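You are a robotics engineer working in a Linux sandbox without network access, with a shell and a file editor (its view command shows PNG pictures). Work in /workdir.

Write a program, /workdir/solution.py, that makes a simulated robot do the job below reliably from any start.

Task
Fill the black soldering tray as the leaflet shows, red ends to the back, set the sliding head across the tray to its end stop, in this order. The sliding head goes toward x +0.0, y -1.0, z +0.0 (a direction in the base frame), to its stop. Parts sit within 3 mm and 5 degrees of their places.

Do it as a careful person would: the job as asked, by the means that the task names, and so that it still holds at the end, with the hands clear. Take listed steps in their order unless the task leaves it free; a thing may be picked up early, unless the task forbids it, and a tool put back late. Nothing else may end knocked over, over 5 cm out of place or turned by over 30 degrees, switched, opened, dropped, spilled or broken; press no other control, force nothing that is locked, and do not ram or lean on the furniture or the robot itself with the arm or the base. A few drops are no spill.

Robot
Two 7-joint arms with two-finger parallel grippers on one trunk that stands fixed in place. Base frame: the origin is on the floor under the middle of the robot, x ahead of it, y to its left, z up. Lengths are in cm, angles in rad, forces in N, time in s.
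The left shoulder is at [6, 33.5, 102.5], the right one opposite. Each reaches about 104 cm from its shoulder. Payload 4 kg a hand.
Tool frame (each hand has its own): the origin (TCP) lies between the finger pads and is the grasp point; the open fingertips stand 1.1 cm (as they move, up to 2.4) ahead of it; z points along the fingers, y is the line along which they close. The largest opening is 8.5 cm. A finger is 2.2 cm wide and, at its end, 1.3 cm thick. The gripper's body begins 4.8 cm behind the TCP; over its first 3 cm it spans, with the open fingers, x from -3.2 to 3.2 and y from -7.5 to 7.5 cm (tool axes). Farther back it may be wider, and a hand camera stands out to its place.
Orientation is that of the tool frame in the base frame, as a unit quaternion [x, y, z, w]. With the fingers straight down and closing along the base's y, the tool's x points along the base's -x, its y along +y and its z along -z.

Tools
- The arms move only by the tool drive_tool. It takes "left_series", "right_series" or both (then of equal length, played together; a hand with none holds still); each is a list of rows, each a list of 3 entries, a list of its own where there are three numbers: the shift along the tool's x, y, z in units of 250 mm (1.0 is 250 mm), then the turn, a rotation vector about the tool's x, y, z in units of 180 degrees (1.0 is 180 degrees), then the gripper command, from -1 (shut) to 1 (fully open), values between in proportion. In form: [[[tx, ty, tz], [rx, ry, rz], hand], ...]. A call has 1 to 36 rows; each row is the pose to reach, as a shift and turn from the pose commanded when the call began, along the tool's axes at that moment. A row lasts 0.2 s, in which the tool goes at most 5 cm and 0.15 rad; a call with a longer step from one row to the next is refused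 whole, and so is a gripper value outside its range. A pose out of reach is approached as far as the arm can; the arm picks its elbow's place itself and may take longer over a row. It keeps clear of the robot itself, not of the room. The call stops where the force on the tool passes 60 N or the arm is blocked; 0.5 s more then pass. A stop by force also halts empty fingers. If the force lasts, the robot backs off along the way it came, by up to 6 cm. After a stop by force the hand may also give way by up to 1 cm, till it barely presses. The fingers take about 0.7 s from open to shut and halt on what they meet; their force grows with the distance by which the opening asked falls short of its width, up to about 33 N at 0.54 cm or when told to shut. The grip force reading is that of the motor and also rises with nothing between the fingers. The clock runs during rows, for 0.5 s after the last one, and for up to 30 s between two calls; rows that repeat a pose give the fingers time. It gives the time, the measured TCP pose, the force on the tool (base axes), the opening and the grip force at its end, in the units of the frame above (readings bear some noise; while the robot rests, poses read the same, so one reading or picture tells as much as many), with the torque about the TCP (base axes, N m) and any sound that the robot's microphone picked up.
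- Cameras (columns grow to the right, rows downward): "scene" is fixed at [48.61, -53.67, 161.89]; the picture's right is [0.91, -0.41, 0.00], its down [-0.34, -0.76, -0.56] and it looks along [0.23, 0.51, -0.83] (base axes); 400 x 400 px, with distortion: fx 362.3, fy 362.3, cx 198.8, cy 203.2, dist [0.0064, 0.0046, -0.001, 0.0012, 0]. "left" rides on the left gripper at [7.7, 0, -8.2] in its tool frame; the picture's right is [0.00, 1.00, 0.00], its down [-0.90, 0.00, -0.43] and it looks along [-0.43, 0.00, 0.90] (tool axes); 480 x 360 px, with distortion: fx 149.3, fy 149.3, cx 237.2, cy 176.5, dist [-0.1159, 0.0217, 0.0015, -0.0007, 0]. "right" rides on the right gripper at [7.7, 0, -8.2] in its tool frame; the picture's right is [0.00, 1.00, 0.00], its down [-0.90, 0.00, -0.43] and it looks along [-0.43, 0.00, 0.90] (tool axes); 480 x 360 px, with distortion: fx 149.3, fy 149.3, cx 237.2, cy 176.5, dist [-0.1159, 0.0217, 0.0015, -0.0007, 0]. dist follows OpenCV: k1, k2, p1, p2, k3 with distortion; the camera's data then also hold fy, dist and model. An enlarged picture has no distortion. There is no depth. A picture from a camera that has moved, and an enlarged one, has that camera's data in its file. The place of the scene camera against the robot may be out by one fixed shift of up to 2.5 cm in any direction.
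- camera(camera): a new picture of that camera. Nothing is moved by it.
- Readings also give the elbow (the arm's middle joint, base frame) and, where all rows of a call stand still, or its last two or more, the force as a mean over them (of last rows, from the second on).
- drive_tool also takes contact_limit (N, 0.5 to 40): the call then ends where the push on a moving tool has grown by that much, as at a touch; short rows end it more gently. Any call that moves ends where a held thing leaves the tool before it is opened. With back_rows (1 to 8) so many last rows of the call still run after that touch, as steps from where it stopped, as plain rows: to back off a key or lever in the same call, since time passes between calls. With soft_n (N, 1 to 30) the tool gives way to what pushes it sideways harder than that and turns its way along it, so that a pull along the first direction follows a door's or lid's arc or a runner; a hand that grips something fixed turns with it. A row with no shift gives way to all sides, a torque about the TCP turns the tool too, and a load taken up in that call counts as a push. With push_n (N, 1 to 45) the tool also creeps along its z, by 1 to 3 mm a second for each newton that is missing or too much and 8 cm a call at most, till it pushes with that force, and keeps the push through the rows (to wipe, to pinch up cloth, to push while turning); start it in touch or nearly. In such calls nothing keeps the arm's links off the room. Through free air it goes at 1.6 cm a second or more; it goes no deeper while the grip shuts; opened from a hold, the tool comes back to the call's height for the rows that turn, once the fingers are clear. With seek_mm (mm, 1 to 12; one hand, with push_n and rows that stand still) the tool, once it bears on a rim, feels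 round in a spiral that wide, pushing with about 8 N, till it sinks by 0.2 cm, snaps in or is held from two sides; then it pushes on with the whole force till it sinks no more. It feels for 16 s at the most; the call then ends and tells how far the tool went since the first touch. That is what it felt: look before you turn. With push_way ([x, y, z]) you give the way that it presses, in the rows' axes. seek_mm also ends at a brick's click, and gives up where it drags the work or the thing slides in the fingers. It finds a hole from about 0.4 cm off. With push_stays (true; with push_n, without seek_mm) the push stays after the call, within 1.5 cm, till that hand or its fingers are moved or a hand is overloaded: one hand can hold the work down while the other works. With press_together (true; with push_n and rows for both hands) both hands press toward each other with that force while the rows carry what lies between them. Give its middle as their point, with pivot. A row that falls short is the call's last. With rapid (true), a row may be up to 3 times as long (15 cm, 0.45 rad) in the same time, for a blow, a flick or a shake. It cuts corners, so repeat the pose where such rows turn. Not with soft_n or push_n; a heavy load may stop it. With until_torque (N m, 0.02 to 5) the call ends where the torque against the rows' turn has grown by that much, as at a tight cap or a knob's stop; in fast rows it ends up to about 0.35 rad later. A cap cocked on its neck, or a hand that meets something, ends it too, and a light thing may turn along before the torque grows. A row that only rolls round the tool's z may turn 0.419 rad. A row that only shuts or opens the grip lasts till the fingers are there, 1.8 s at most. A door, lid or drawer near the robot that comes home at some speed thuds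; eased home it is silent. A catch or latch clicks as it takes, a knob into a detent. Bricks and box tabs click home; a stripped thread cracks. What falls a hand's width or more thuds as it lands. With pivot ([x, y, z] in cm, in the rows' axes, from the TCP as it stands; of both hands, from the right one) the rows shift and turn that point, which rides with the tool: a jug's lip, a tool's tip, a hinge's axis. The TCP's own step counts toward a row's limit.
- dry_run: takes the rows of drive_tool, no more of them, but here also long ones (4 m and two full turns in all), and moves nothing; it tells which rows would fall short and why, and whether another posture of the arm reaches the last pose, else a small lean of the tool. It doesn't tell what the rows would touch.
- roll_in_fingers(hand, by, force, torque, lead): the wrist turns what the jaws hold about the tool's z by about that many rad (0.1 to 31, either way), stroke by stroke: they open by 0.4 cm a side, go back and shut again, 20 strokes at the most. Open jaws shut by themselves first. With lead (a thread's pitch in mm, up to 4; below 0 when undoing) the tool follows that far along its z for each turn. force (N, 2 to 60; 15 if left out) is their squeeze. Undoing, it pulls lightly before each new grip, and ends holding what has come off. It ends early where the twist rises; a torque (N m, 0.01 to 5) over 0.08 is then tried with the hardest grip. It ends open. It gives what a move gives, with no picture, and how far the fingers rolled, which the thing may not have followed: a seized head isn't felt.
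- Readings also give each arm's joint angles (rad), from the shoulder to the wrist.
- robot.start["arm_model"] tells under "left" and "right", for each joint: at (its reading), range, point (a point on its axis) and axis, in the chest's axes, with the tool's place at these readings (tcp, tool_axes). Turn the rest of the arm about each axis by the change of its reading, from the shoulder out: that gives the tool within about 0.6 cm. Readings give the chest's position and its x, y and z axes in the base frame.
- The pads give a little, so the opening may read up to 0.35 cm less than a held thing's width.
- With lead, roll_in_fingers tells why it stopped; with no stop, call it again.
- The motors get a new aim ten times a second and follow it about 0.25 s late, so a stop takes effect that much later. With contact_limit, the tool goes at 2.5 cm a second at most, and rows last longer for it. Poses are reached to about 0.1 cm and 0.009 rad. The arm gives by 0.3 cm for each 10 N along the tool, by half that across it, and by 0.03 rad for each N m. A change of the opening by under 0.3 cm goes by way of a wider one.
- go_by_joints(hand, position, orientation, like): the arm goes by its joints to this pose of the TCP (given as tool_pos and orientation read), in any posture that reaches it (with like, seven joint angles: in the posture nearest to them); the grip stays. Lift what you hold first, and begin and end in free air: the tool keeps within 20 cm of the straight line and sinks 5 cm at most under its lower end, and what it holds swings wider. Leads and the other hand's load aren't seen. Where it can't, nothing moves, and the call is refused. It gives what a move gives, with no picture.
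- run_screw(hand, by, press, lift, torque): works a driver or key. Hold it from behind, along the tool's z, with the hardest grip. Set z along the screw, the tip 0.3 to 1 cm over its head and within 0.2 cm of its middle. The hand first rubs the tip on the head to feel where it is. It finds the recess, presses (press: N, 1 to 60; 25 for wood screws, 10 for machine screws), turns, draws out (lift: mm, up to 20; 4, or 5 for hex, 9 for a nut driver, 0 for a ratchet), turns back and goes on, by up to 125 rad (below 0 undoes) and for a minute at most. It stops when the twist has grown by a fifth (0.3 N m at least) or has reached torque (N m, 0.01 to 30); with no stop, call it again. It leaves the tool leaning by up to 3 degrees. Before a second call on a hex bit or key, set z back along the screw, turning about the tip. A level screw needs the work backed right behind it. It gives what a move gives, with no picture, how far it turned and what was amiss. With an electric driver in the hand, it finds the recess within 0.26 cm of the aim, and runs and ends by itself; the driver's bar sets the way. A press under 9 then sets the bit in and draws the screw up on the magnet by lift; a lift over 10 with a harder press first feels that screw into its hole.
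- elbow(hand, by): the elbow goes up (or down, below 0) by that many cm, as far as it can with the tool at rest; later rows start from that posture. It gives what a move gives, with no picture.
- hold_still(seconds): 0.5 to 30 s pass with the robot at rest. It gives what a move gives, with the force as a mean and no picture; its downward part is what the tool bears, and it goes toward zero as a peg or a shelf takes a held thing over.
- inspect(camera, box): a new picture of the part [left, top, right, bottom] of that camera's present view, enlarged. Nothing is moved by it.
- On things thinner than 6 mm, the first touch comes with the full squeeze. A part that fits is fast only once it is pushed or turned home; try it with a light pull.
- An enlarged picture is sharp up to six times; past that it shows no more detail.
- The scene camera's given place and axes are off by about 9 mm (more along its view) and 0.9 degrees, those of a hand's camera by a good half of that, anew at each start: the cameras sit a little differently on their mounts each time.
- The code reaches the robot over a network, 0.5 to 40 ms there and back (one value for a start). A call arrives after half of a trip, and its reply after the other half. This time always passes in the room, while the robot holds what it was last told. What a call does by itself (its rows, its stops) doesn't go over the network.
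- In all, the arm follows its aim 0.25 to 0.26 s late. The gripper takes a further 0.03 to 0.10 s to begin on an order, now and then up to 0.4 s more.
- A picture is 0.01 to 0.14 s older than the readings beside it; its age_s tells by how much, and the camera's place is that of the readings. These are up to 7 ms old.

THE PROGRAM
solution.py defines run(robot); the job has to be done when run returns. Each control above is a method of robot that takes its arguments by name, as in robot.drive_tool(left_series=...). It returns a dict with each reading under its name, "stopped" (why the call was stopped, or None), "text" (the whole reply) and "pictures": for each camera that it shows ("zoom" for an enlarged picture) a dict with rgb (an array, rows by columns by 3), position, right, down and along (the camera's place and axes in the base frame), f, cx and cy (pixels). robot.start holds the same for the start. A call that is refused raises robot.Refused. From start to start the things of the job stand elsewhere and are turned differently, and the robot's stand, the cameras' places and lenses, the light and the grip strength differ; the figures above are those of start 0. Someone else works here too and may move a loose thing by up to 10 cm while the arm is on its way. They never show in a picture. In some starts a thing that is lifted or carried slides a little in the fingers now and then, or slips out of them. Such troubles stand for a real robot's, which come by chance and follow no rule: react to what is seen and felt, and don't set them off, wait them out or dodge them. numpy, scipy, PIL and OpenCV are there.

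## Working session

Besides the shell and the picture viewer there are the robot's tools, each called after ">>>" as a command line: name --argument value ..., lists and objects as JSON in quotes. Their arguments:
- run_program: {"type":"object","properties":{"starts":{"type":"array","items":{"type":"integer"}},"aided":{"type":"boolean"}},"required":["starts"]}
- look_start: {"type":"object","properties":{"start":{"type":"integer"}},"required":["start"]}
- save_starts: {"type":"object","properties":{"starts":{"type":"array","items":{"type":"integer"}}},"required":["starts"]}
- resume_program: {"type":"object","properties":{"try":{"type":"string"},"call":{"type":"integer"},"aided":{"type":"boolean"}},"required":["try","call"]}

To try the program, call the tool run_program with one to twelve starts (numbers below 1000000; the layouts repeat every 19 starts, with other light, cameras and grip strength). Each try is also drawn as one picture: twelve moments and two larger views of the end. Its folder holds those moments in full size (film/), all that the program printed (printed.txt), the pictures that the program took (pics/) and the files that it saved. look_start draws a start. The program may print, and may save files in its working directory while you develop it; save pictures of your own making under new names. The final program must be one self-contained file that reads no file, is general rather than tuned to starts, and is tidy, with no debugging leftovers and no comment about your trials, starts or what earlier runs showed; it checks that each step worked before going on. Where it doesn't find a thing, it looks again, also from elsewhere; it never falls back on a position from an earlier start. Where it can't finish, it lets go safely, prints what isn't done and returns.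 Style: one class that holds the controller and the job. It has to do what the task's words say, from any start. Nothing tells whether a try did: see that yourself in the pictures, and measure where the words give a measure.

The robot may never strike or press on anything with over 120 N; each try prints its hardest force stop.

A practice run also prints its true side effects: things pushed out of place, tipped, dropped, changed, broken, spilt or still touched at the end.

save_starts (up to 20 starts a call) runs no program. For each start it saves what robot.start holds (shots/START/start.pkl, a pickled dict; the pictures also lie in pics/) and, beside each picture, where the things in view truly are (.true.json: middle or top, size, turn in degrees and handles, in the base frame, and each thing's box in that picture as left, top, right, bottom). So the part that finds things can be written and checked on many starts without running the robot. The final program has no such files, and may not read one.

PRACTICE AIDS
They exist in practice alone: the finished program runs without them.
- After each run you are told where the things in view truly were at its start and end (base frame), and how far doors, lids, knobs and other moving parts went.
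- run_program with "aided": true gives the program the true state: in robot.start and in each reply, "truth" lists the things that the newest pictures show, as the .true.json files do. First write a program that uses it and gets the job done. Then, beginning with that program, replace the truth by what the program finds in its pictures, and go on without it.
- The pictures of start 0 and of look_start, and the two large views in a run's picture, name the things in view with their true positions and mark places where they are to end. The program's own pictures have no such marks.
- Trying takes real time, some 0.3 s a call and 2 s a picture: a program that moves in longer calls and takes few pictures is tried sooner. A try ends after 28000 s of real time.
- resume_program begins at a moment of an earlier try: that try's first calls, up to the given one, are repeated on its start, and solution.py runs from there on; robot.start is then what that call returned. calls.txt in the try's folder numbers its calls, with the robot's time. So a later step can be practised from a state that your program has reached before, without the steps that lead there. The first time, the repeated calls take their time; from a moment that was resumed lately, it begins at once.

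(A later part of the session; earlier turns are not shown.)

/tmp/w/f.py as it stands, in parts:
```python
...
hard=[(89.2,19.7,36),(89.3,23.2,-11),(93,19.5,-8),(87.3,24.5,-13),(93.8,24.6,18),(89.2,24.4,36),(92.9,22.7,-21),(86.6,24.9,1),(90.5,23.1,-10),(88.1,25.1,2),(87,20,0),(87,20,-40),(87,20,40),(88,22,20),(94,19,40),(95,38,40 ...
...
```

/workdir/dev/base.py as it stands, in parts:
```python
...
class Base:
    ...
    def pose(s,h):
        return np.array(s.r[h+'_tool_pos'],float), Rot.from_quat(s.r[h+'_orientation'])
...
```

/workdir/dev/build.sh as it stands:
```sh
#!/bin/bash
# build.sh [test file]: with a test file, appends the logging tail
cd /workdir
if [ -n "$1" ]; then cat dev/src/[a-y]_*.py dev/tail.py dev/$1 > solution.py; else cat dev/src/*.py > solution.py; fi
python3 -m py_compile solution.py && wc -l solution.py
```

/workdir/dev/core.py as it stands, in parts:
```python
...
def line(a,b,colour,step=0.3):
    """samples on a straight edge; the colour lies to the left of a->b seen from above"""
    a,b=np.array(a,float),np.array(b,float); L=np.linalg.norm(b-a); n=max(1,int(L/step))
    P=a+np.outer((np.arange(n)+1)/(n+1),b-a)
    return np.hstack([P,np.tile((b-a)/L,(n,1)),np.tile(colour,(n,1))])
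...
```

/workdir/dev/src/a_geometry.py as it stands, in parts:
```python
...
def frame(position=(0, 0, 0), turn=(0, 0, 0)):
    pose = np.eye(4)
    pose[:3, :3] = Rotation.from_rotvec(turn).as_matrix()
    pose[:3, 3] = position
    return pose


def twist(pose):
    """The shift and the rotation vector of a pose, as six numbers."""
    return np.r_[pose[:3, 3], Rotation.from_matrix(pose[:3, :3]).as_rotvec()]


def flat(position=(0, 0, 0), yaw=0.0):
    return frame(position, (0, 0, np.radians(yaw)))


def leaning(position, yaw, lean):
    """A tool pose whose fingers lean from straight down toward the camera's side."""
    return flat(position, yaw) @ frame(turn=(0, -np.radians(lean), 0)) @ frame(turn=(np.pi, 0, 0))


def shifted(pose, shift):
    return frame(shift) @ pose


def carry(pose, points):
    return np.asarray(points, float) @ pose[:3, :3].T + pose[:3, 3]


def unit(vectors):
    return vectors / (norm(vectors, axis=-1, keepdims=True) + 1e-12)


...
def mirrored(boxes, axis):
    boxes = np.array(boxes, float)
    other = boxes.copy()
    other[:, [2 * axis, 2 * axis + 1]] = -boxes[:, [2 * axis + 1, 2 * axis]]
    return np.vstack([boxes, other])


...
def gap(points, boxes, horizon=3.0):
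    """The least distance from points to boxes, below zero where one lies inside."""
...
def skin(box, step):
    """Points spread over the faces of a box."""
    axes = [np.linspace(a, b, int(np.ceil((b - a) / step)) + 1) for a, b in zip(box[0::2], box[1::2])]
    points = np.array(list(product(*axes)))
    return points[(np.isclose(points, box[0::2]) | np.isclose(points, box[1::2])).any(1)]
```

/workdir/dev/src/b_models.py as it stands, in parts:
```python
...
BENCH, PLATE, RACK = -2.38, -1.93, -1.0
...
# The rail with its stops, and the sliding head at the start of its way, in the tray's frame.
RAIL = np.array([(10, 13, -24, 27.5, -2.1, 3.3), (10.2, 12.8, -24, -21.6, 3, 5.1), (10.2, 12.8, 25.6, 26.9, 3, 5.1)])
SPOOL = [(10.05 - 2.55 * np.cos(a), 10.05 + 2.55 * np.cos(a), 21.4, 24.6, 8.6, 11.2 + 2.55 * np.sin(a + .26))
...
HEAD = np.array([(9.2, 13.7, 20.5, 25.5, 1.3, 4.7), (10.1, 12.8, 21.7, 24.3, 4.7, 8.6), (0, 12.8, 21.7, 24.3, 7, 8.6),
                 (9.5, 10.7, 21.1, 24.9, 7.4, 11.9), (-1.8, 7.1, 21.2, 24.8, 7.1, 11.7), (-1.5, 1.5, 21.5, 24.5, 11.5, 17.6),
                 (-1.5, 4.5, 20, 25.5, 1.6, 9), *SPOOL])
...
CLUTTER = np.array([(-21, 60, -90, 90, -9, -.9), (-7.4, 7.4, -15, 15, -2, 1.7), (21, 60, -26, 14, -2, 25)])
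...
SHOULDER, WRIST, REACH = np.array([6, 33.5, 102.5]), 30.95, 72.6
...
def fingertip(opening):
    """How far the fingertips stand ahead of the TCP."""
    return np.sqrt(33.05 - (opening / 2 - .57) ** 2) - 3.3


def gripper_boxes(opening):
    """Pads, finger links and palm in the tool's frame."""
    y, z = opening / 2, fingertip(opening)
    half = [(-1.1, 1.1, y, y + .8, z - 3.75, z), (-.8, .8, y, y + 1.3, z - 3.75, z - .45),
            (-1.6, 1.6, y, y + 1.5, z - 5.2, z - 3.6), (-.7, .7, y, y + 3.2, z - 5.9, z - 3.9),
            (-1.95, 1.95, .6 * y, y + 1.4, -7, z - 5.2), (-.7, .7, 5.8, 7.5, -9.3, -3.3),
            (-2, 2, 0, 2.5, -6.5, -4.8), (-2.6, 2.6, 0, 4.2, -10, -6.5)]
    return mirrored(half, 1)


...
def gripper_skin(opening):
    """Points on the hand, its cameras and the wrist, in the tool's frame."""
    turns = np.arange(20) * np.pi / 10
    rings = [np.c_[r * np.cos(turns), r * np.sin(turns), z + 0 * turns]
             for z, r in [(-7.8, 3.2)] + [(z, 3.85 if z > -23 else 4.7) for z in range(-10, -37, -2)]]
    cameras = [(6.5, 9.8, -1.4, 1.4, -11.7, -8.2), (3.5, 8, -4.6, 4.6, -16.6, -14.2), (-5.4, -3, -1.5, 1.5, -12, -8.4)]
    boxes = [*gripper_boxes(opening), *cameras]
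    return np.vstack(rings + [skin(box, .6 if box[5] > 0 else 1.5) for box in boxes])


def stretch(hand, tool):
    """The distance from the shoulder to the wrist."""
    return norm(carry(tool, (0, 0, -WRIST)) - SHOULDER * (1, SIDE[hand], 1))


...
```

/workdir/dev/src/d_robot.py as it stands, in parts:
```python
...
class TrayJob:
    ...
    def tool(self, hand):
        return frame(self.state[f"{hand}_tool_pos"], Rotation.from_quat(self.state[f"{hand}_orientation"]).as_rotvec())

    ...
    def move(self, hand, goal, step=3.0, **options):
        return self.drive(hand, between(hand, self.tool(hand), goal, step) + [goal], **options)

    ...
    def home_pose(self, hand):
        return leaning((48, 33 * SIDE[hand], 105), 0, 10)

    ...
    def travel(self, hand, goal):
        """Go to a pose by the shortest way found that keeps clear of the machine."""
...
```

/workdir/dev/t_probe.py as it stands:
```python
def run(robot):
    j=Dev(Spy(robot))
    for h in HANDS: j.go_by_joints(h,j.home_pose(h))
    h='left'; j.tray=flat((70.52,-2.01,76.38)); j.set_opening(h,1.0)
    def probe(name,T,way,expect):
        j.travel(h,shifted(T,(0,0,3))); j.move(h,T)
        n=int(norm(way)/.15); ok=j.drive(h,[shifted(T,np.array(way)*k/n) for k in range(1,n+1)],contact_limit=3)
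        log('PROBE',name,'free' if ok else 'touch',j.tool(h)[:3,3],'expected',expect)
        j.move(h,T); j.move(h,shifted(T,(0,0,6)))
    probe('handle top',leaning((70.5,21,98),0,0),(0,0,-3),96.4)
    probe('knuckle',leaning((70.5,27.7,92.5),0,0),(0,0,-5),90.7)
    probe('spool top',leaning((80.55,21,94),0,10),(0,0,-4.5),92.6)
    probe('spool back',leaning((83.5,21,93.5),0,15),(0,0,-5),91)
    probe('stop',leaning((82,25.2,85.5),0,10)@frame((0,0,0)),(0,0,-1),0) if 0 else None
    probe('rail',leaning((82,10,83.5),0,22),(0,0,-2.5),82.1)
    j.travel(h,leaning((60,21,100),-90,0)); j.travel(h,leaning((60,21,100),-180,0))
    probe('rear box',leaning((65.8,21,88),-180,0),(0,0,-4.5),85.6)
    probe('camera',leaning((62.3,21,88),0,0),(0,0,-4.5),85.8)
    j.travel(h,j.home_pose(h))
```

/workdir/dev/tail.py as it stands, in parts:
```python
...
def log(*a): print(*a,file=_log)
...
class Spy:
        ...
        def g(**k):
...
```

```bash
cd /workdir; python3 - <<'E'
s=open('dev/t_probe.py').read()
a=s.index("    probe('handle top'")
s=s[:a]+'''    probe('spool top',leaning((79.9,21,94.3),0,25),(0,0,-4.5),92.6)
    probe('spool back',leaning((82.3,21,93.5),0,27),(0,0,-5),91)
    probe('rail',leaning((81.3,10,83.5),0,25),(0,0,-2.5),82.1)
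    j.travel(h,leaning((60,21,100),-90,0)); j.travel(h,leaning((60,21,100),-180,0))
    probe('rear box',leaning((65.8,21,88),-180,0),(0,0,-4.5),85.6)
    j.travel(h,leaning((58,21,96),-180,0)); j.travel(h,leaning((58,21,96),0,0))
    probe('camera',leaning((62.3,21,88),0,0),(0,0,-4.5),85.8)
    probe('side 4.2',leaning((70.5,26.2,92.5),0,0),(0,0,-5),89)
    j.travel(h,j.home_pose(h))
'''
open('dev/t_probe.py','w').write(s)
E
dev/build.sh t_probe.py
```

```text
637 solution.py
```

>>> run_program --starts '[0]'

```text
start 0: the program ran to its end; ended at 89 s after 38 calls; force stops 0; side effects: none; picture: runs/012_start0/film.png
truly, at the start (base frame, cm): red-ended solar panel middle [55.1, 23.0, 75.5], turned -177.0 degrees; red-ended solar panel middle [55.4, 16.3, 75.5], turned -175.0 degrees; red-ended solar panel middle [55.7, 9.6, 75.5], turned 4.0 degrees; red-ended solar panel middle [56.1, 2.9, 75.5], turned -178.0 degrees; red-ended solar panel middle [56.4, -3.7, 75.5], turned 2.0 degrees; red-ended solar panel middle [56.7, -10.4, 75.5], turned -177.0 degrees; red-ended solar panel middle [57.1, -17.1, 75.5], turned -179.0 degrees; red-ended solar panel middle [57.4, -23.8, 75.5], turned 3.0 degrees; copper link middle [65.4, 32.3, 74.7], turned -24.0 degrees; copper link middle [69.4, 30.1, 74.7], turned 9.0 degrees; copper link middle [89.2, 19.7, 74.7], turned 36.0 degrees; hold-down bar middle [70.2, -30.8, 74.6], turned -3.0 degrees; hold-down bar middle [68.3, -36.9, 74.6], turned 7.0 degrees; sliding head middle [76.1, 21.0, 85.6], slid to 0.0 (shut 0.0, open 41.0)
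truly, at the end (base frame, cm): red-ended solar panel middle [55.1, 23.0, 75.5], turned -177.0 degrees; red-ended solar panel middle [55.4, 16.3, 75.5], turned -175.0 degrees; red-ended solar panel middle [55.7, 9.6, 75.5], turned 4.0 degrees; red-ended solar panel middle [56.1, 2.9, 75.5], turned -178.0 degrees; red-ended solar panel middle [56.4, -3.7, 75.5], turned 2.0 degrees; red-ended solar panel middle [56.7, -10.4, 75.5], turned -177.0 degrees; red-ended solar panel middle [57.1, -17.1, 75.5], turned -179.0 degrees; red-ended solar panel middle [57.4, -23.8, 75.5], turned 3.0 degrees; copper link middle [65.4, 32.3, 74.7], turned -24.0 degrees; copper link middle [69.4, 30.1, 74.7], turned 9.0 degrees; copper link middle [75.8, 29.5, 74.7], turned -14.0 degrees; copper link middle [89.2, 19.7, 74.7], turned 36.0 degrees; hold-down bar middle [70.2, -30.8, 74.6], turned -3.0 degrees; hold-down bar middle [68.3, -36.9, 74.6], turned 7.0 degrees; sliding head middle [76.1, 21.0, 85.6], slid to 0.01 (shut 0.0, open 41.0); red test lead middle [59.5, 47.8, 74.3]
truly, parts that move: sliding head slides from 0 (shut) to 410 (open) mm: 0 at the start, 0 to 0.1 on the way, 0.1 at the end
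```

```bash
cd /workdir; grep -E "PROBE" runs/012_start0/log.txt | cut -c1-220; cat runs/012_start0/printed.txt | tail -5
```

```text
PROBE spool top touch [79.77 20.95 92.52] expected 92.6
PROBE spool back touch [82.43 21.12 91.74] expected 91
PROBE rail touch [81.36 10.05 82.63] expected 82.1
PROBE rear box touch [65.84 21.14 86.43] expected 85.6
PROBE camera touch [62.14 21.09 85.94] expected 85.8
PROBE side 4.2 touch [70.67 26.06 93.48] expected 89
```

```bash
cd /workdir; tail -24 runs/012_start0/log.txt | cut -c1-170
```

```text
  [21] t=55.9 drive l n=5 p=[65.58, 20.97, 91.08] F=[0.0, 0.2, 0.2] w=0.96 g=0.0 q=[-0.1, 0.9, -0.7, 1.0, 0.5, 1.4, 2.6]  
  [22] t=57.0 drive l n=3 p=[66.08, 20.76, 87.94] F=[-0.4, -0.6, 0.0] w=0.96 g=0.2 q=[-0.1, 0.9, -0.7, 1.1, 0.5, 1.3, 2.6]  
  [23] t=60.1 drive l n=30 p=[65.84, 21.14, 86.43] F=[-0.9, 0.2, 0.8] w=0.96 g=0.0 q=[-0.1, 1.0, -0.7, 1.1, 0.5, 1.2, 2.6] {'contact_limit': 3} stopped in row 13 (left ha
     TEXT stopped in row 13 (left hand): the force on the tool changed by as much as was asked; the commanded pose now lies on the row's line, as far along as the tool go
PROBE rear box touch [65.84 21.14 86.43] expected 85.6
  [24] t=61.0 drive l n=2 p=[65.92, 20.85, 87.97] F=[0.1, -0.1, 0.5] w=0.96 g=0.1 q=[-0.1, 0.9, -0.7, 1.1, 0.5, 1.3, 2.6]  
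  [25] t=62.3 drive l n=4 p=[65.55, 21.26, 94.01] F=[-0.1, 0.6, 0.0] w=0.96 g=0.0 q=[-0.1, 0.9, -0.7, 1.0, 0.5, 1.4, 2.7]  
  [26] t=63.7 drive l n=4 p=[58.08, 21.02, 95.89] F=[0.0, -0.2, -0.5] w=0.96 g=0.1 q=[-0.1, 0.7, -0.7, 1.3, 0.5, 1.3, 2.6]  
  [27] t=71.4 drive l n=36 p=[57.9, 20.93, 96.07] F=[-0.5, -0.4, -0.3] w=0.96 g=0.0 q=[0.2, 0.6, 0.0, 1.3, -0.0, 1.2, -0.2]  
  [28] t=72.7 drive l n=4 p=[62.44, 21.01, 91.06] F=[-0.6, -0.2, 1.3] w=0.88 g=0.0 q=[0.2, 0.7, 0.0, 1.2, -0.0, 1.2, -0.2]  
  [29] t=73.8 drive l n=3 p=[62.42, 20.97, 87.9] F=[0.4, 0.1, 0.6] w=0.88 g=0.0 q=[0.2, 0.8, 0.0, 1.3, -0.0, 1.1, -0.2]  
  [30] t=78.0 drive l n=30 p=[62.14, 21.09, 85.94] F=[-1.0, 0.0, 0.5] w=0.97 g=0.2 q=[0.2, 0.8, 0.0, 1.3, -0.0, 1.1, -0.2] {'contact_limit': 3} stopped in row 18 (left ha
     TEXT stopped in row 18 (left hand): the force on the tool changed by as much as was asked; the commanded pose now lies on the row's line, as far along as the tool go
PROBE camera touch [62.14 21.09 85.94] expected 85.8
  [31] t=78.9 drive l n=2 p=[62.33, 20.89, 87.91] F=[-0.4, 0.0, -0.4] w=0.97 g=0.1 q=[0.2, 0.8, 0.0, 1.2, -0.0, 1.1, -0.2]  
  [32] t=80.2 drive l n=4 p=[62.28, 21.31, 94.24] F=[-0.1, 0.8, 0.3] w=0.97 g=0.1 q=[0.2, 0.7, 0.0, 1.2, -0.0, 1.3, -0.2]  
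  [33] t=82.4 drive l n=8 p=[70.63, 25.86, 95.19] F=[0.8, 0.0, -0.2] w=0.9 g=0.0 q=[0.1, 0.9, 0.0, 0.7, -0.0, 1.5, -0.1]  
  [34] t=83.3 drive l n=2 p=[70.51, 26.18, 93.39] F=[-2.3, -0.3, 12.7] w=1.05 g=2.4 q=[0.1, 0.9, 0.0, 0.8, -0.0, 1.4, -0.1]  
  [35] t=84.3 drive l n=33 p=[70.67, 26.06, 93.48] F=[-1.0, -1.2, 6.0] w=1.01 g=1.2 q=[0.1, 0.9, 0.0, 0.8, -0.0, 1.4, -0.1] {'contact_limit': 3} stopped in row 1 (left ha
     TEXT stopped in row 1 (left hand): the force on the tool changed by as much as was asked; the commanded pose now lies on the row's line, as far along as the tool got
PROBE side 4.2 touch [70.67 26.06 93.48] expected 89
  [36] t=85.2 drive l n=2 p=[70.53, 26.08, 93.5] F=[0.4, 0.3, 12.2] w=1.09 g=2.4 q=[0.1, 0.9, 0.0, 0.8, -0.0, 1.5, -0.1]  
  [37] t=86.3 drive l n=3 p=[70.33, 26.43, 97.51] F=[-1.2, 0.0, -0.6] w=0.95 g=0.1 q=[0.1, 0.9, 0.1, 0.6, -0.0, 1.6, -0.1]  
  [38] t=88.9 drive l n=10 p=[47.67, 33.15, 104.95] F=[1.3, -0.5, 0.3] w=0.95 g=0.2 q=[0.0, 0.1, 0.0, 1.7, -0.0, 1.1, 0.0]  
```

```bash
cd /workdir; python3 - <<'E'
s=open('dev/t_probe.py').read()
a=s.index("    probe('spool top'")
s=s[:a]+'''    j.travel(h,leaning((60,21,100),-90,0)); j.travel(h,leaning((60,21,100),-180,0))
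    probe('rear box',leaning((64.8,21,87.5),-180,0),(0,0,-4.5),85.6)
    j.travel(h,leaning((58,21,96),-180,0)); j.travel(h,leaning((58,21,96),0,0))
    probe('rail',leaning((81.4,12,83.5),0,17),(0,0,-2.5),82.1)
    probe('table 0',leaning((73,38.5,77.6),0,0),(0,0,-2),76.39)
    probe('table 40',leaning((80,38.5,77.6),0,40),(0,0,-2),(76.55,76.32))
    for goal in (leaning((73.3,7.3,78.2),0,12),leaning((67,1.1,78.2),0,12),leaning((70.5,-9,79),-90,25)):
        j.travel(h,shifted(goal,(0,0,5)))
        for z in (3,2.4,2.0,1.8,1.6,1.4,1.4,1.4,.8):
            T=shifted(goal,(0,0,z)); j.move(h,T); e=twist(j.tool(h)@inv(T)); log('FINE',z,j.tool(h)[:3,3]-T[:3,3],np.degrees(e[3:]))
        for d in ((.1,0,0),(.2,0,0),(.1,0,0),(0,0,0),(0,.1,0),(0,-.1,0)):
            T=shifted(goal,np.add(d,(0,0,.8))); j.move(h,T); e=twist(j.tool(h)@inv(T)); log('FINE',d,j.tool(h)[:3,3]-T[:3,3],np.degrees(e[3:]))
    j.travel(h,j.home_pose(h))
'''
open('dev/t_probe.py','w').write(s)
E
dev/build.sh t_probe.py
```

```text
641 solution.py
```

>>> run_program --starts '[0]' --aided true

```text
start 0: the program ran to its end; ended at 132 s after 76 calls; force stops 0; side effects: none; picture: runs/013_start0/film.png
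truly, at the start (base frame, cm): red-ended solar panel middle [55.1, 23.0, 75.5], turned -177.0 degrees; red-ended solar panel middle [55.4, 16.3, 75.5], turned -175.0 degrees; red-ended solar panel middle [55.7, 9.6, 75.5], turned 4.0 degrees; red-ended solar panel middle [56.1, 2.9, 75.5], turned -178.0 degrees; red-ended solar panel middle [56.4, -3.7, 75.5], turned 2.0 degrees; red-ended solar panel middle [56.7, -10.4, 75.5], turned -177.0 degrees; red-ended solar panel middle [57.1, -17.1, 75.5], turned -179.0 degrees; red-ended solar panel middle [57.4, -23.8, 75.5], turned 3.0 degrees; copper link middle [65.4, 32.3, 74.7], turned -24.0 degrees; copper link middle [69.4, 30.1, 74.7], turned 9.0 degrees; copper link middle [89.2, 19.7, 74.7], turned 36.0 degrees; hold-down bar middle [70.2, -30.8, 74.6], turned -3.0 degrees; hold-down bar middle [68.3, -36.9, 74.6], turned 7.0 degrees; sliding head middle [76.1, 21.0, 85.6], slid to 0.0 (shut 0.0, open 41.0)
truly, at the end (base frame, cm): red-ended solar panel middle [55.1, 23.0, 75.5], turned -177.0 degrees; red-ended solar panel middle [55.4, 16.3, 75.5], turned -175.0 degrees; red-ended solar panel middle [55.7, 9.6, 75.5], turned 4.0 degrees; red-ended solar panel middle [56.1, 2.9, 75.5], turned -178.0 degrees; red-ended solar panel middle [56.4, -3.7, 75.5], turned 2.0 degrees; red-ended solar panel middle [56.7, -10.4, 75.5], turned -177.0 degrees; red-ended solar panel middle [57.1, -17.1, 75.5], turned -179.0 degrees; red-ended solar panel middle [57.4, -23.8, 75.5], turned 3.0 degrees; copper link middle [65.4, 32.3, 74.7], turned -24.0 degrees; copper link middle [69.4, 30.1, 74.7], turned 9.0 degrees; copper link middle [75.8, 29.5, 74.7], turned -14.0 degrees; copper link middle [89.2, 19.7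, 74.7], turned 36.0 degrees; hold-down bar middle [70.2, -30.8, 74.6], turned -3.0 degrees; hold-down bar middle [68.3, -36.9, 74.6], turned 7.0 degrees; sliding head middle [76.1, 21.0, 85.6], slid to 0.0 (shut 0.0, open 41.0); red test lead middle [59.5, 47.8, 74.3]
truly, parts that move: sliding head slides from 0 (shut) to 410 (open) mm: 0 at the start, 0 to 0 on the way, 0 at the end
```

```bash
cd /workdir; grep -E "PROBE|FINE" runs/013_start0/log.txt | cut -c1-220; cat runs/013_start0/printed.txt | tail -5
```

```text
PROBE rear box touch [64.84 20.96 85.9 ] expected 85.6
PROBE rail touch [81.68 12.02 82.62] expected 82.1
PROBE table 0 touch [72.98 38.43 76.47] expected 76.39
PROBE table 40 touch [80.09 38.53 76.58] expected (76.55, 76.32)
FINE 3 [-0.02 -0.15 -0.11] [ 0.126  0.294 -0.102]
FINE 2.4 [ 0.04  0.11 -0.  ] [-0.114 -0.06  -0.012]
FINE 2.0 [-0.02  0.05  0.05] [-0.114 -0.06  -0.012]
FINE 1.8 [0.06 0.06 0.15] [-0.114 -0.06  -0.012]
FINE 1.6 [-0.11  0.02 -0.33] [-0.114 -0.06  -0.012]
FINE 1.4 [0.13 0.03 0.08] [ 0.012  0.294 -0.114]
FINE 1.4 [-0.1  -0.05  0.05] [ 0.192 -0.288  0.366]
FINE 1.4 [0.23 0.04 0.08] [-0.204 -0.06  -0.252]
FINE 0.8 [-0.14  0.   -0.04] [ 0.24  0.18 -0.09]
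FINE (0.1, 0, 0) [ 0.04 -0.02 -0.05] [0.102 0.066 0.126]
FINE (0.2, 0, 0) [-0.01  0.04  0.07] [0.102 0.066 0.126]
FINE (0.1, 0, 0) [-0.13 -0.02  0.1 ] [-0.33  -0.174 -0.15 ]
FINE (0, 0, 0) [-0.06  0.02 -0.19] [ 0.264 -0.06  -0.318]
FINE (0, 0.1, 0) [ 0.15 -0.32  0.04] [-0.366  0.18   0.192]
FINE (0, -0.1, 0) [0.11 0.12 0.06] [ 0.204 -0.06   0.252]
FINE 3 [ 0.14  0.07 -0.1 ] [-0.036  0.066  0.342]
FINE 2.4 [-0.31 -0.1  -0.  ] [-0.102 -0.048 -0.126]
FINE 2.0 [0.24 0.03 0.2 ] [-0.102 -0.048 -0.126]
FINE 1.8 [-0.15  0.03 -0.21] [ 0.228 -0.06   0.024]
FINE 1.6 [-0.09  0.02 -0.21] [ 0.228 -0.06   0.024]
FINE 1.4 [0.28 0.   0.18] [-0.138  0.066  0.216]
FINE 1.4 [-0.14  0.13 -0.05] [-0.138  0.066  0.216]
FINE 1.4 [ 0.02 -0.09 -0.05] [-0.09  0.18 -0.24]
FINE 0.8 [-0.07 -0.1   0.19] [ 0.276  0.066 -0.432]
FINE (0.1, 0, 0) [ 0.07 -0.08 -0.04] [ 0.33 -0.06  0.15]
FINE (0.2, 0, 0) [0.07 0.14 0.08] [-0.252 -0.288  0.204]
FINE (0.1, 0, 0) [-0.01 -0.02 -0.04] [-0.024  0.066  0.228]
FINE (0, 0, 0) [ 0.17 -0.17 -0.15] [-0.09  0.18 -0.24]
FINE (0, 0.1, 0) [-0.1   0.11  0.07] [-0.09  0.18 -0.24]
FINE (0, -0.1, 0) [-0.03  0.    0.  ] [ 0.33  -0.174  0.15 ]
FINE 3 [ 0.   -0.06  0.05] [-0.005 -0.    -0.   ]
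FINE 2.4 [ 0.13  0.02 -0.01] [0.013 0.018 0.079]
FINE 2.0 [-0.03 -0.04  0.  ] [0.013 0.018 0.079]
FINE 1.8 [-0.05  0.09 -0.15] [-0.084 -0.044  0.176]
FINE 1.6 [-0.02 -0.03  0.11] [-0.066  0.097  0.062]
FINE 1.4 [ 0.08  0.08 -0.02] [-0.163 -0.105 -0.475]
FINE 1.4 [ 0.1  -0.15  0.03] [-0.163 -0.158  0.035]
FINE 1.4 [-0.15  0.19  0.02] [-0.163 -0.158  0.035]
FINE 0.8 [-0.11 -0.1   0.01] [ 0.663  0.158 -0.035]
FINE (0.1, 0, 0) [ 0.25  0.05 -0.09] [-0.066 -0.062  0.097]
FINE (0.2, 0, 0) [-0.11 -0.14  0.  ] [-0.066 -0.062  0.097]
FINE (0.1, 0, 0) [0.   0.08 0.06] [-0.066 -0.062  0.097]
FINE (0, 0, 0) [0.01 0.07 0.04] [-0.066 -0.062  0.097]
FINE (0, 0.1, 0) [ 0.02 -0.05  0.03] [0.171 0.334 0.009]
FINE (0, -0.1, 0) [-0.16  0.   -0.01] [-0.084 -0.184 -0.457]
```

```bash
cd /workdir; python3 - <<'E'
p='dev/src/b_models.py'; s=open(p).read()
s=s.replace("(10, 13, -24, 27.5, -2.1, 3.3)","(10, 13, -24, 27.5, -2.1, 3.6)")
s=s.replace('''            (-1.6, 1.6, y, y + 1.5, z - 5.2, z - 3.6), (-.7, .7, y, y + 3.2, z - 5.9, z - 3.9),
            (-1.95, 1.95, .6 * y, y + 1.4, -7, z - 5.2), (-.7, .7, 5.8, 7.5, -9.3, -3.3),
''','''            (-1.6, 1.6, y, y + 1.5, z - 5.2, z - 3.6), (-.7, .7, y, y + 3.2, z - 5.9, z - 3),
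            (-1.95, 1.95, .6 * y, y + 1.4, -7, z - 5.2), (-.7, .7, y, max(5, y + 3.25), -9.3, -3.3),
''')
s=s.replace('''    cameras = [(6.5, 9.8, -1.4, 1.4, -11.7, -8.2), (3.5, 8, -4.6, 4.6, -16.6, -14.2), (-5.4, -3, -1.5, 1.5, -12, -8.4)]
''','''    cameras = [(6.5, 9.8, -1.4, 1.4, -11.7, -8.2), (3.8, 6.5, -.6, .6, -12.6, -10.4), (3.5, 8, -4.6, 4.6, -16.6, -14.2),
               (-5.4, -3, -1.5, 1.5, -12, -8.2)]
''')
s=s.replace("skin(box, .6 if box[5] > 0 else 1.5)","skin(box, .6 if box[5] > 0 else 1.2)")
open(p,'w').write(s)
E
cat > /tmp/w/g3.py <<'E'
src=open('/tmp/w/f.py').read().split("for x,y,a in hard:")[0]; exec(src)
from multiprocessing import Pool
def pad(w): return np.array([(x,0,fingertip(w)-d) for x in np.linspace(-1.1,1.1,12) for d in np.arange(0,2.5,.15)])
def one(c):
    x,y,a=c; res=[]; w=1.2; o=2.4
    sk=gripper_skin(o); cl=pad(w)
    for yw,lean,roll in product(range(-190,101,10),range(-60,61,5),(0,-10,10,-20,20)):
        if abs((yw-a+45)%90-45)>31: continue
        turn=flat(yaw=yw)@frame(turn=(np.radians(roll),0,0))@leaning((0,0,0),0,lean)
        if not REACH-7<stretch('left',flat((x,y,74.7))@shifted(turn,(0,0,1.8)))<REACH+1.5: continue
        face=carry(turn,cl); side=turn[:3,1]
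        low=face[:,2].min()-abs(side[2])*(o/2+.8)
        rise=-.55-low; ms=[]
        for s in (1,-1):
            f=face+s*side*w/2+(0,0,rise); ms.append(f[f[:,2]<.7].mean(0) if (f[:,2]<.45).any() else None)
        if any(m is None for m in ms): continue
        m=np.mean(ms,0); T=flat((x,y,74.7))@shifted(turn,(-m[0],-m[1],rise))
        if stretch('left',T)>REACH+.3: continue
        pts=carry(inv(O)@T,sk)
        if pts[sk[:,2]<-1,2].min()<BENCH+.2: continue
        res.append(([round(gap(pts,np.vstack([RAIL,CLUTTER[2:],HEAD-(0,0,s,s,0,0)])),1) for s in (0,3,6,9)],yw,lean,roll))
    return c,[[max([(r[0][k],*r[1:]) for r in res if abs(r[3])<=ro]) for ro in (0,10,20)] for k in range(4)]
with Pool(2) as p:
    for c,r in p.map(one,hard[:-1]): print(c,*[f'{q[0][0]}/{q[1][0]}/{q[2][0]} ({q[2][1]},{q[2][2]},{q[2][3]}) |' for q in r])
E
time python3 /tmp/w/g3.py
```

```text
(89.2, 19.7, 36) -1.0/-0.7/-0.3 (-40,45,-20) | -0.7/-0.1/0.2 (-30,35,-20) | -0.1/0.3/0.3 (-40,35,-10) | 0.6/0.6/0.6 (10,25,0) |
(89.3, 23.2, -11) -0.5/0.3/1.0 (-20,30,-20) | 0.3/1.2/1.5 (0,20,-20) | 0.4/1.2/1.5 (0,20,-20) | 0.4/1.3/1.5 (0,20,-20) |
(93, 19.5, -8) -0.2/0.0/0.2 (-30,45,-20) | 0.3/0.7/0.7 (-10,30,-10) | 1.0/1.2/1.7 (10,25,-20) | 1.2/1.2/1.7 (10,25,-20) |
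(87.3, 24.5, -13) -1.0/-0.3/0.4 (-10,20,-20) | -0.1/0.3/0.6 (10,15,-20) | -0.1/0.3/0.6 (10,15,-20) | -0.1/0.3/0.6 (10,15,-20) |
(93.8, 24.6, 18) 2.4/2.4/2.4 (-50,50,0) | 2.4/2.4/2.4 (-50,50,0) | 2.4/2.4/2.4 (-50,50,0) | 2.4/2.4/2.4 (-50,50,0) |
(89.2, 24.4, 36) -0.2/0.2/0.7 (-30,35,-20) | 0.2/1.0/1.5 (30,10,-20) | 0.2/1.0/1.5 (30,10,-20) | 0.2/1.0/1.5 (30,10,-20) |
(92.9, 22.7, -21) 1.2/1.4/1.5 (-30,45,-20) | 1.3/1.4/1.6 (-30,45,-20) | 1.3/1.4/1.6 (-30,45,-20) | 1.3/1.4/1.6 (-30,45,-20) |
(86.6, 24.9, 1) -1.0/-0.4/0.3 (30,5,-20) | -0.3/-0.0/0.3 (30,5,-20) | -0.3/-0.0/0.3 (30,5,-20) | -0.3/-0.0/0.3 (30,5,-20) |
(90.5, 23.1, -10) 0.0/0.4/0.9 (-20,35,-20) | 0.7/1.0/1.2 (10,20,-20) | 0.8/1.0/1.2 (10,20,-20) | 0.9/1.0/1.2 (10,20,-20) |
(88.1, 25.1, 2) -0.4/0.3/1.0 (10,15,-20) | 0.4/1.0/1.4 (10,15,-20) | 0.5/1.0/1.4 (10,15,-20) | 0.5/1.0/1.4 (10,15,-20) |
(87, 20, 0) -1.1/-1.1/-0.9 (10,30,20) | -1.1/-0.9/-0.4 (20,10,-20) | -0.6/-0.1/0.2 (-10,20,-20) | -0.2/-0.0/0.2 (-10,20,-20) |
(87, 20, -40) -1.3/-1.2/-1.0 (-30,30,-20) | -1.2/-0.9/-0.4 (20,10,-20) | -0.6/-0.1/0.2 (-10,20,-20) | -0.2/-0.0/0.2 (-10,20,-20) |
(87, 20, 40) -1.3/-1.2/-0.9 (10,30,20) | -1.1/-1.0/-0.4 (20,10,-20) | -0.9/-0.2/0.0 (-20,25,-20) | -0.2/-0.2/0.0 (-20,25,-20) |
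(88, 22, 20) -1.1/-0.9/-0.3 (-40,40,-20) | -0.7/0.2/0.6 (10,15,-20) | 0.3/0.7/0.7 (-10,20,-10) | 0.4/0.7/0.7 (-10,20,-10) |
(94, 19, 40) 0.6/0.6/0.8 (-30,45,-20) | 0.9/1.2/1.2 (-50,35,10) | 0.9/1.8/1.8 (-50,35,10) | 0.9/1.8/1.9 (30,25,-20) |
real	0m49.521s
user	1m19.035s
sys	0m17.527s
```

```bash
cd /workdir; cat > dev/src/b_models.py <<'E'
# ---------------------------------------------------------------- the gripper

HANDS = ("left", "right")
SIDE = {"left": 1, "right": -1}
SHOULDER, WRIST, REACH = np.array([6, 33.5, 102.5]), 30.95, 72.9
FULL_OPENING = 8.5
MOUNT = frame((7.7, 0, -8.2), (0, -np.arctan2(.43, .9), 0)) @ flat(yaw=90)


def fingertip(opening):
    """How far the fingertips stand ahead of the TCP."""
    return np.sqrt(33.05 - (opening / 2 - .57) ** 2) - 3.3


def gripper_boxes(opening):
    """Pads, finger links and palm in the tool's frame."""
    y, z = opening / 2, fingertip(opening)
    half = [(-1.1, 1.1, y, y + .8, z - 3.75, z), (-.8, .8, y, y + 1.3, z - 3.75, z - .45),
            (-1.6, 1.6, y, y + 1.5, z - 5.2, z - 3.6), (-.7, .7, y, y + 3.2, z - 5.9, z - 3),
            (-1.95, 1.95, .6 * y, y + 1.4, -7, z - 5.2), (-.7, .7, y, max(5, y + 3.25), -9.3, -3.3),
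            (-2, 2, 0, 2.5, -6.5, -4.8), (-2.6, 2.6, 0, 4.2, -10, -6.5)]
    return mirrored(half, 1)


@cache
def gripper_skin(opening):
    """Points on the hand, its fittings and the wrist, in the tool's frame."""
    turns = np.arange(24) * np.pi / 12
    rings = [np.c_[r * np.cos(turns), r * np.sin(turns), z + 0 * turns]
             for z, r in [(-7.8, 3.2)] + [(z, 3.85 if z > -23 else 4.7) for z in np.arange(-10, -37, -1.5)]]
    fittings = [(6.5, 9.8, -1.4, 1.4, -11.7, -8.2), (3.8, 6.5, -.6, .6, -12.6, -10.4),
                (3.5, 8, -4.6, 4.6, -16.6, -14.2), (-5.4, -3, -1.5, 1.5, -12, -8.2)]
    return np.vstack(rings + [skin(box, .6 if box[5] > 0 else 1.2) for box in [*gripper_boxes(opening), *fittings]])


def stretch(hand, tool):
    """The distance from the shoulder to the wrist."""
    return norm(carry(tool, (0, 0, -WRIST)) - SHOULDER * (1, SIDE[hand], 1))


def attitude(hand, tool):
    """A tool's lean, as a level rotation vector, and its yaw, counted the way that this wrist can turn."""
    lean = np.cross((0, 0, -1), tool[:3, 2])
    lean = unit(lean) * np.arctan2(norm(lean), -tool[2, 2])
    ahead = frame(turn=-lean)[:3, :3] @ tool[:3, 0]
    middle = -SIDE[hand] * np.radians(50)
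    yaw = (np.arctan2(ahead[1], ahead[0]) - middle + np.pi) % (2 * np.pi) - np.pi + middle
    return np.r_[lean[:2], yaw]


def reaches(hand, tool):
    return stretch(hand, tool) < REACH and -195 < SIDE[hand] * np.degrees(attitude(hand, tool)[2]) < 100


def between(hand, start, goal, step=3.0):
    """Tool poses along a straight way that starts and ends gently; the step is their mean spacing."""
    a, b = (np.r_[pose[:3, 3], attitude(hand, pose)] for pose in (start, goal))
    count = int(max(norm((b - a)[:3]) / step, (norm((b - a)[3:5]) + abs(b[5] - a[5])) / .09)) + 1
    shares = np.arange(1, count + 1) / count
    stations = a + (b - a) * (shares ** 2 * (3 - 2 * shares))[:, None]
    return [frame(s[:3], (s[3], s[4], 0)) @ leaning((0, 0, 0), np.degrees(s[5]), 0) for s in stations]


def grasps(body, depth, yaws, rolls=(0,)):
    """Ways to pinch a box, with the fingertips down to some depth; the tool poses are in the box's frame."""
    corners, ways = skin(body, np.inf), []
    for yaw, roll, lean in product(yaws, rolls, range(-50, 51, 5)):
        turn = flat(yaw=yaw) @ frame(turn=(np.radians(roll), 0, 0)) @ leaning((0, 0, 0), 0, lean)
        axis = turn[:3, 1]
        width, span = 2 * body[2 * abs(axis[:2]).argmax() + 1], np.ptp(corners @ axis)
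        opening = round(span + (.7 if roll else 1.2), 1)
        pad = carry(turn, skin((-1.1, 1.1, 0, 0, fingertip(span) - 2.4, fingertip(span)), .15))
        rise = depth - pad[:, 2].min() + max(0, abs(axis[2]) * (opening / 2 + .8) - .2)
        faces = [pad + side * axis * width / 2 + (0, 0, rise) for side in (1, -1)]
        if max(face[:, 2].min() for face in faces) < body[5] - .25:
            x, y, _ = np.mean([face[(face[:, 2] > body[4]) & (face[:, 2] < body[5])].mean(0) for face in faces], 0)
            ways.append(Record(tool=shifted(turn, (-x, -y, rise)), width=width, opening=opening,
                               cost=abs(lean - 15) / 15 + abs(roll) / 4 + abs((yaw + 45) % 90 - 45) / 10))
    return sorted(ways, key=lambda way: way.cost)


def pinched(hold):
    """A part's pose in the tool's frame once the pads have squared and centred it."""
    axis = hold[:3, abs(hold[1, :3]).argmax()]
    swing = np.cross(axis, (0, np.sign(axis[1]), 0))
    return frame(hold[:3, 3] * (1, 0, 1), unit(swing) * np.arcsin(norm(swing))) @ frame(turn=twist(hold)[3:])


# ---------------------------------------------------------------- edge models
# An edge sample is [point, tangent, face normal, colour, outline]. The colour (weights of log RGB)
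# is stronger on the tangent's left. An outline counts only where it is seen against the background.

LIGHT, DARK = (1 / 3, 1 / 3, 1 / 3), (-1 / 3, -1 / 3, -1 / 3)
RED, GREEN, BLUE, COPPER, GOLD = (1, -1, 0), (-.5, 1, -.5), (-1, 0, 1), (1, 0, -1), (0, 1, 0)


def segment(a, b, normal, colour, step, outline=False):
    a, b = np.array(a, float), np.array(b, float)
    count = max(1, round(norm(b - a) / step))
    return np.array([[*(a + (b - a) * (k + .5) / count), *unit(b - a), *normal, *colour, outline] for k in range(count)])


def polygon(corners, colour, step, outline=False):
    following = np.roll(corners, -1, 0)
    normal = unit(np.cross(corners, following).sum(0))
    return np.vstack([segment(a, b, normal, colour, step, outline) for a, b in zip(corners, following)])


def rectangle(x0, x1, y0, y1, z, colour, step, outline=False):
    return polygon([(x0, y0, z), (x1, y0, z), (x1, y1, z), (x0, y1, z)], colour, step, outline)


def circle(centre, radius, colour, count=12, outline=False):
    turns = np.arange(count) * 2 * np.pi / count
    ring = np.c_[np.cos(turns), np.sin(turns), 0 * turns] * radius / np.cos(np.pi / count)
    return polygon(centre + ring, colour, np.inf, outline)


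def silhouette(boxes, colour, step):
    """The outlines of all faces of some boxes."""
    faces = []
    for box, axis, side in product(boxes, range(3), (0, 1)):
        ring = [(side, 0, 0), (side, 1, 0), (side, 1, 1), (side, 0, 1)][::1 if side else -1]
        corners = [[box[2 * k + end] for k, end in enumerate(np.roll(corner, axis))] for corner in ring]
        faces.append(polygon(corners, colour, step, True))
    return np.vstack(faces)


def shape(edges, boxes=(), **more):
    return Record(edges=np.vstack(edges), boxes=np.reshape(boxes, (-1, 6)), **more)


def pads_model(opening):
    """The outlines of the finger pads as the hand's camera sees them, about the point between the fingertips."""
    edges = []
    for side in (1, -1):
        inner, outer = side * opening / 2, side * (opening / 2 + .65)
        lines = [((.55, inner, 0), (-.55, inner, 0)), ((-1.1, inner, -.6), (-1.1, inner, -3)),
                 ((1, outer - side * .1, -.23), (1, inner + side * .1, -.23)), ((1.1, outer, -1.1), (1.1, outer, -.6))]
        edges += [segment(*line[::side], (.7, 0, -.7), DARK, .08) for line in lines]
    return shape(edges)


# ---------------------------------------------------------------- the machine and its parts
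# The tray's frame has its origin in the tray's middle, level with the tops of the fences.
# A part has a coloured patch by which it is noticed, and a key feature that tells it from look-alikes.

COLUMNS, ROWS, POSTS = (9.3, 3.1, -3.1, -9.3), (3.16, -3.16), (13.1, -13.1)
BENCH, PLATE, RACK = -2.38, -1.93, -1.0


def tray_model():
    quarter = [(0, .2, 0, 1.86), (0, 1.2, 1.86, 2.26), (5.12, 6.52, 1.86, 2.26), (6.12, 6.52, 0, 1.86)]
    column = mirrored(mirrored([(*piece, -1.5, 0) for piece in quarter], 0), 1)
    fences = np.vstack([column + (0, 0, y, y, 0, 0) for y in COLUMNS])
    rim = mirrored(mirrored([(6.9, 7.39, 0, 14.98, -2, -.36), (0, 7.39, 14.5, 14.98, -2, -.36)], 0), 1)
    pins = [box for y in COLUMNS for box in ((-.2, .2, y - .7, y + .7, 0, .85), (-.18, .18, y - .18, y + .18, 0, 1.65))]
    posts = [(x - .3, x + .3, y - .3, y + .3, -.2, 1.65) for x, y in product(ROWS, POSTS)]
    edges = [rectangle(*box[:4], 0, LIGHT, .35, True) for box in fences]
    edges += [circle((x, y, -.245), .595, LIGHT) for x, y in product(ROWS, POSTS)]
    border = [rectangle(-7.39, 7.39, -14.98, 14.98, -.36, DARK, .8, True)]
    border += [rectangle(6.9, 7.39, y - 1.88, y + 1.88, -.36, RED, .6) for y in COLUMNS]
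    return shape(edges + border, np.vstack([fences, rim, pins, posts]), border=shape(border))


def panel_model():
    """A solar panel, with its red end toward +x."""
    bounds = np.array([-2.9, 2.9, -1.8, 1.8, -.15, .15])
    band, cell = rectangle(2.12, 2.9, -1.8, 1.8, .15, RED, .3), rectangle(-2.05, 2.05, -1.62, 1.62, .15, BLUE, .4)
    tabs = [rectangle(x - .25, x + .25, -.67, .67, .15, GOLD, .17) for x in (2.52, -2.52)]
    return shape([band, cell, *tabs], bounds, name="panel", bounds=bounds, turns=(0,), key=shape([band]),
                 patch=Record(hues=(-15, 13), lengths=(2.4, 4.6), centre=(2.5, 0, .15), yaws=(90, -90)),
                 grasps=grasps(bounds, -.75, (0, 180)), usual=(-14, 8))


def link_model():
    """A copper link: a bridge on two feet, with its channel along x."""
    sides = mirrored([(-.69, .69, .3, .42, -.69, .69), (-.69, .69, .3, .94, -.69, -.56)], 1)
    boxes, hole = np.vstack([(-.69, .69, -.42, .42, .55, .69), sides]), circle((0, 0, .68), .26, DARK, 16)
    return shape([silhouette(boxes, COPPER, .15), hole], boxes, name="link", turns=(0, 180), key=shape([hole]),
                 bounds=np.array([-.7, .7, -.95, .95, -.7, .7]),
                 patch=Record(hues=(12, 45), lengths=(1.1, 3.4), centre=(0, 0, 0), yaws=range(0, 180, 12)),
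                 grasps=grasps((-.7, .7, -.43, .43, -.7, .7), -.4, [a + b for a in range(0, 360, 90) for b in range(-30, 31, 10)],
                               (0, 10, -10, 17, -17, 24, -24)), usual=(5, 33))


def bar_model():
    """A green hold-down bar, lying along x, with a hole near each end."""
    bounds = np.array([-14.1, 14.1, -.7, .7, -.6, .6])
    holes = [circle((x, 0, .6), .4, DARK, 20) for x in POSTS]
    return shape([silhouette([bounds], GREEN, .4), *holes], bounds, name="bar", bounds=bounds, turns=(0, 180),
                 key=shape(holes), patch=Record(hues=(115, 165), lengths=(26, 31), centre=(0, 0, .3), yaws=(0,)),
                 grasps=grasps(bounds, -.3, (0, 180)), usual=(0, -32))


TRAY, PANEL, LINK, BAR = tray_model(), panel_model(), link_model(), bar_model()

# The rail with its stops, the sliding head at the start of its way, and the leaflet's corner behind them.
RAIL = np.array([(10, 13, -24, 27.5, -2.1, 3.6), (10.2, 12.8, -24, -21.6, 3, 5.1), (10.2, 12.8, 25.6, 26.9, 3, 5.1)])
SPOOL = [(10.05 - 2.55 * np.cos(a), 10.05 + 2.55 * np.cos(a), 21.4, 24.6, 8.6, 11.2 + 2.55 * np.sin(a + .2))
         for a in np.arange(8) * .2]
HEAD = np.array([(9.2, 13.7, 20.5, 25.5, 1.3, 4.7), (10.1, 12.8, 21.7, 24.3, 4.7, 8.6), (0, 12.8, 21.7, 24.3, 7, 8.6),
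                 (9.5, 10.7, 21.1, 24.9, 7.4, 11.9), (-1.8, 7.1, 21.2, 24.8, 7.1, 11.7), (-1.5, 4.5, 20, 25.5, 1.6, 9),
                 (-1.5, 1.5, 21.5, 24.5, 11.5, 17.7), *SPOOL])
MACHINE = np.vstack([RAIL, HEAD, (21, 60, -26, 14, -2, 25)])
# What a travelling hand keeps clear of: the machine, and whatever lies on the bench or in the tray.
CLUTTER = np.vstack([MACHINE, (-21, 60, -90, 90, -9, -.9), (-7.4, 7.4, -15, 15, -2, 1.7)])
E
python3 - <<'E'
p='/workdir/dev/src/a_geometry.py'; s=open(p).read()
s=s.replace('''    axes = [np.linspace(a, b, int(np.ceil((b - a) / step)) + 1) for a, b in zip(box[0::2], box[1::2])]''',
'''    axes = [np.linspace(a, b, max(1, int(np.ceil((b - a) / step))) + (b > a)) for a, b in zip(box[0::2], box[1::2])]''')
open(p,'w').write(s)
E
cat > /tmp/w/t.py <<'E'
import time; t=time.time()
exec(open('/workdir/dev/lib.py').read())
print(time.time()-t,[len(m.grasps) for m in (PANEL,LINK,BAR)],len(gripper_skin(2.0)))
for m in (PANEL,LINK,BAR): g=m.grasps[0]; print(g.tool,g.width,g.opening,g.cost)
from collections import Counter
print(Counter((round(abs(np.degrees(np.arcsin(g.tool[2,1])))),g.width) for g in LINK.grasps))
E
python3 /tmp/w/t.py
```

```text
4.431854009628296 [42, 3528, 42] 1898
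[[ 0.966 -0.     0.259 -0.495]
 [ 0.    -1.    -0.     0.   ]
 [ 0.259  0.    -0.966  1.772]
 [ 0.     0.     0.     1.   ]] 3.6 4.8 0.0
[[ 0.966 -0.     0.259 -0.391]
 [ 0.    -1.    -0.     0.   ]
 [ 0.259  0.    -0.966  2.249]
 [ 0.     0.     0.     1.   ]] 0.86 2.1 0.0
[[ 0.966 -0.     0.259 -0.394]
 [ 0.    -1.    -0.     0.   ]
 [ 0.259  0.    -0.966  2.349]
 [ 0.     0.     0.     1.   ]] 1.4 2.6 0.0
Counter({(10, 0.86): 588, (10, 1.4): 588, (17, 0.86): 588, (17, 1.4): 588, (24, 0.86): 588, (0, 0.86): 294, (0, 1.4): 294})
```

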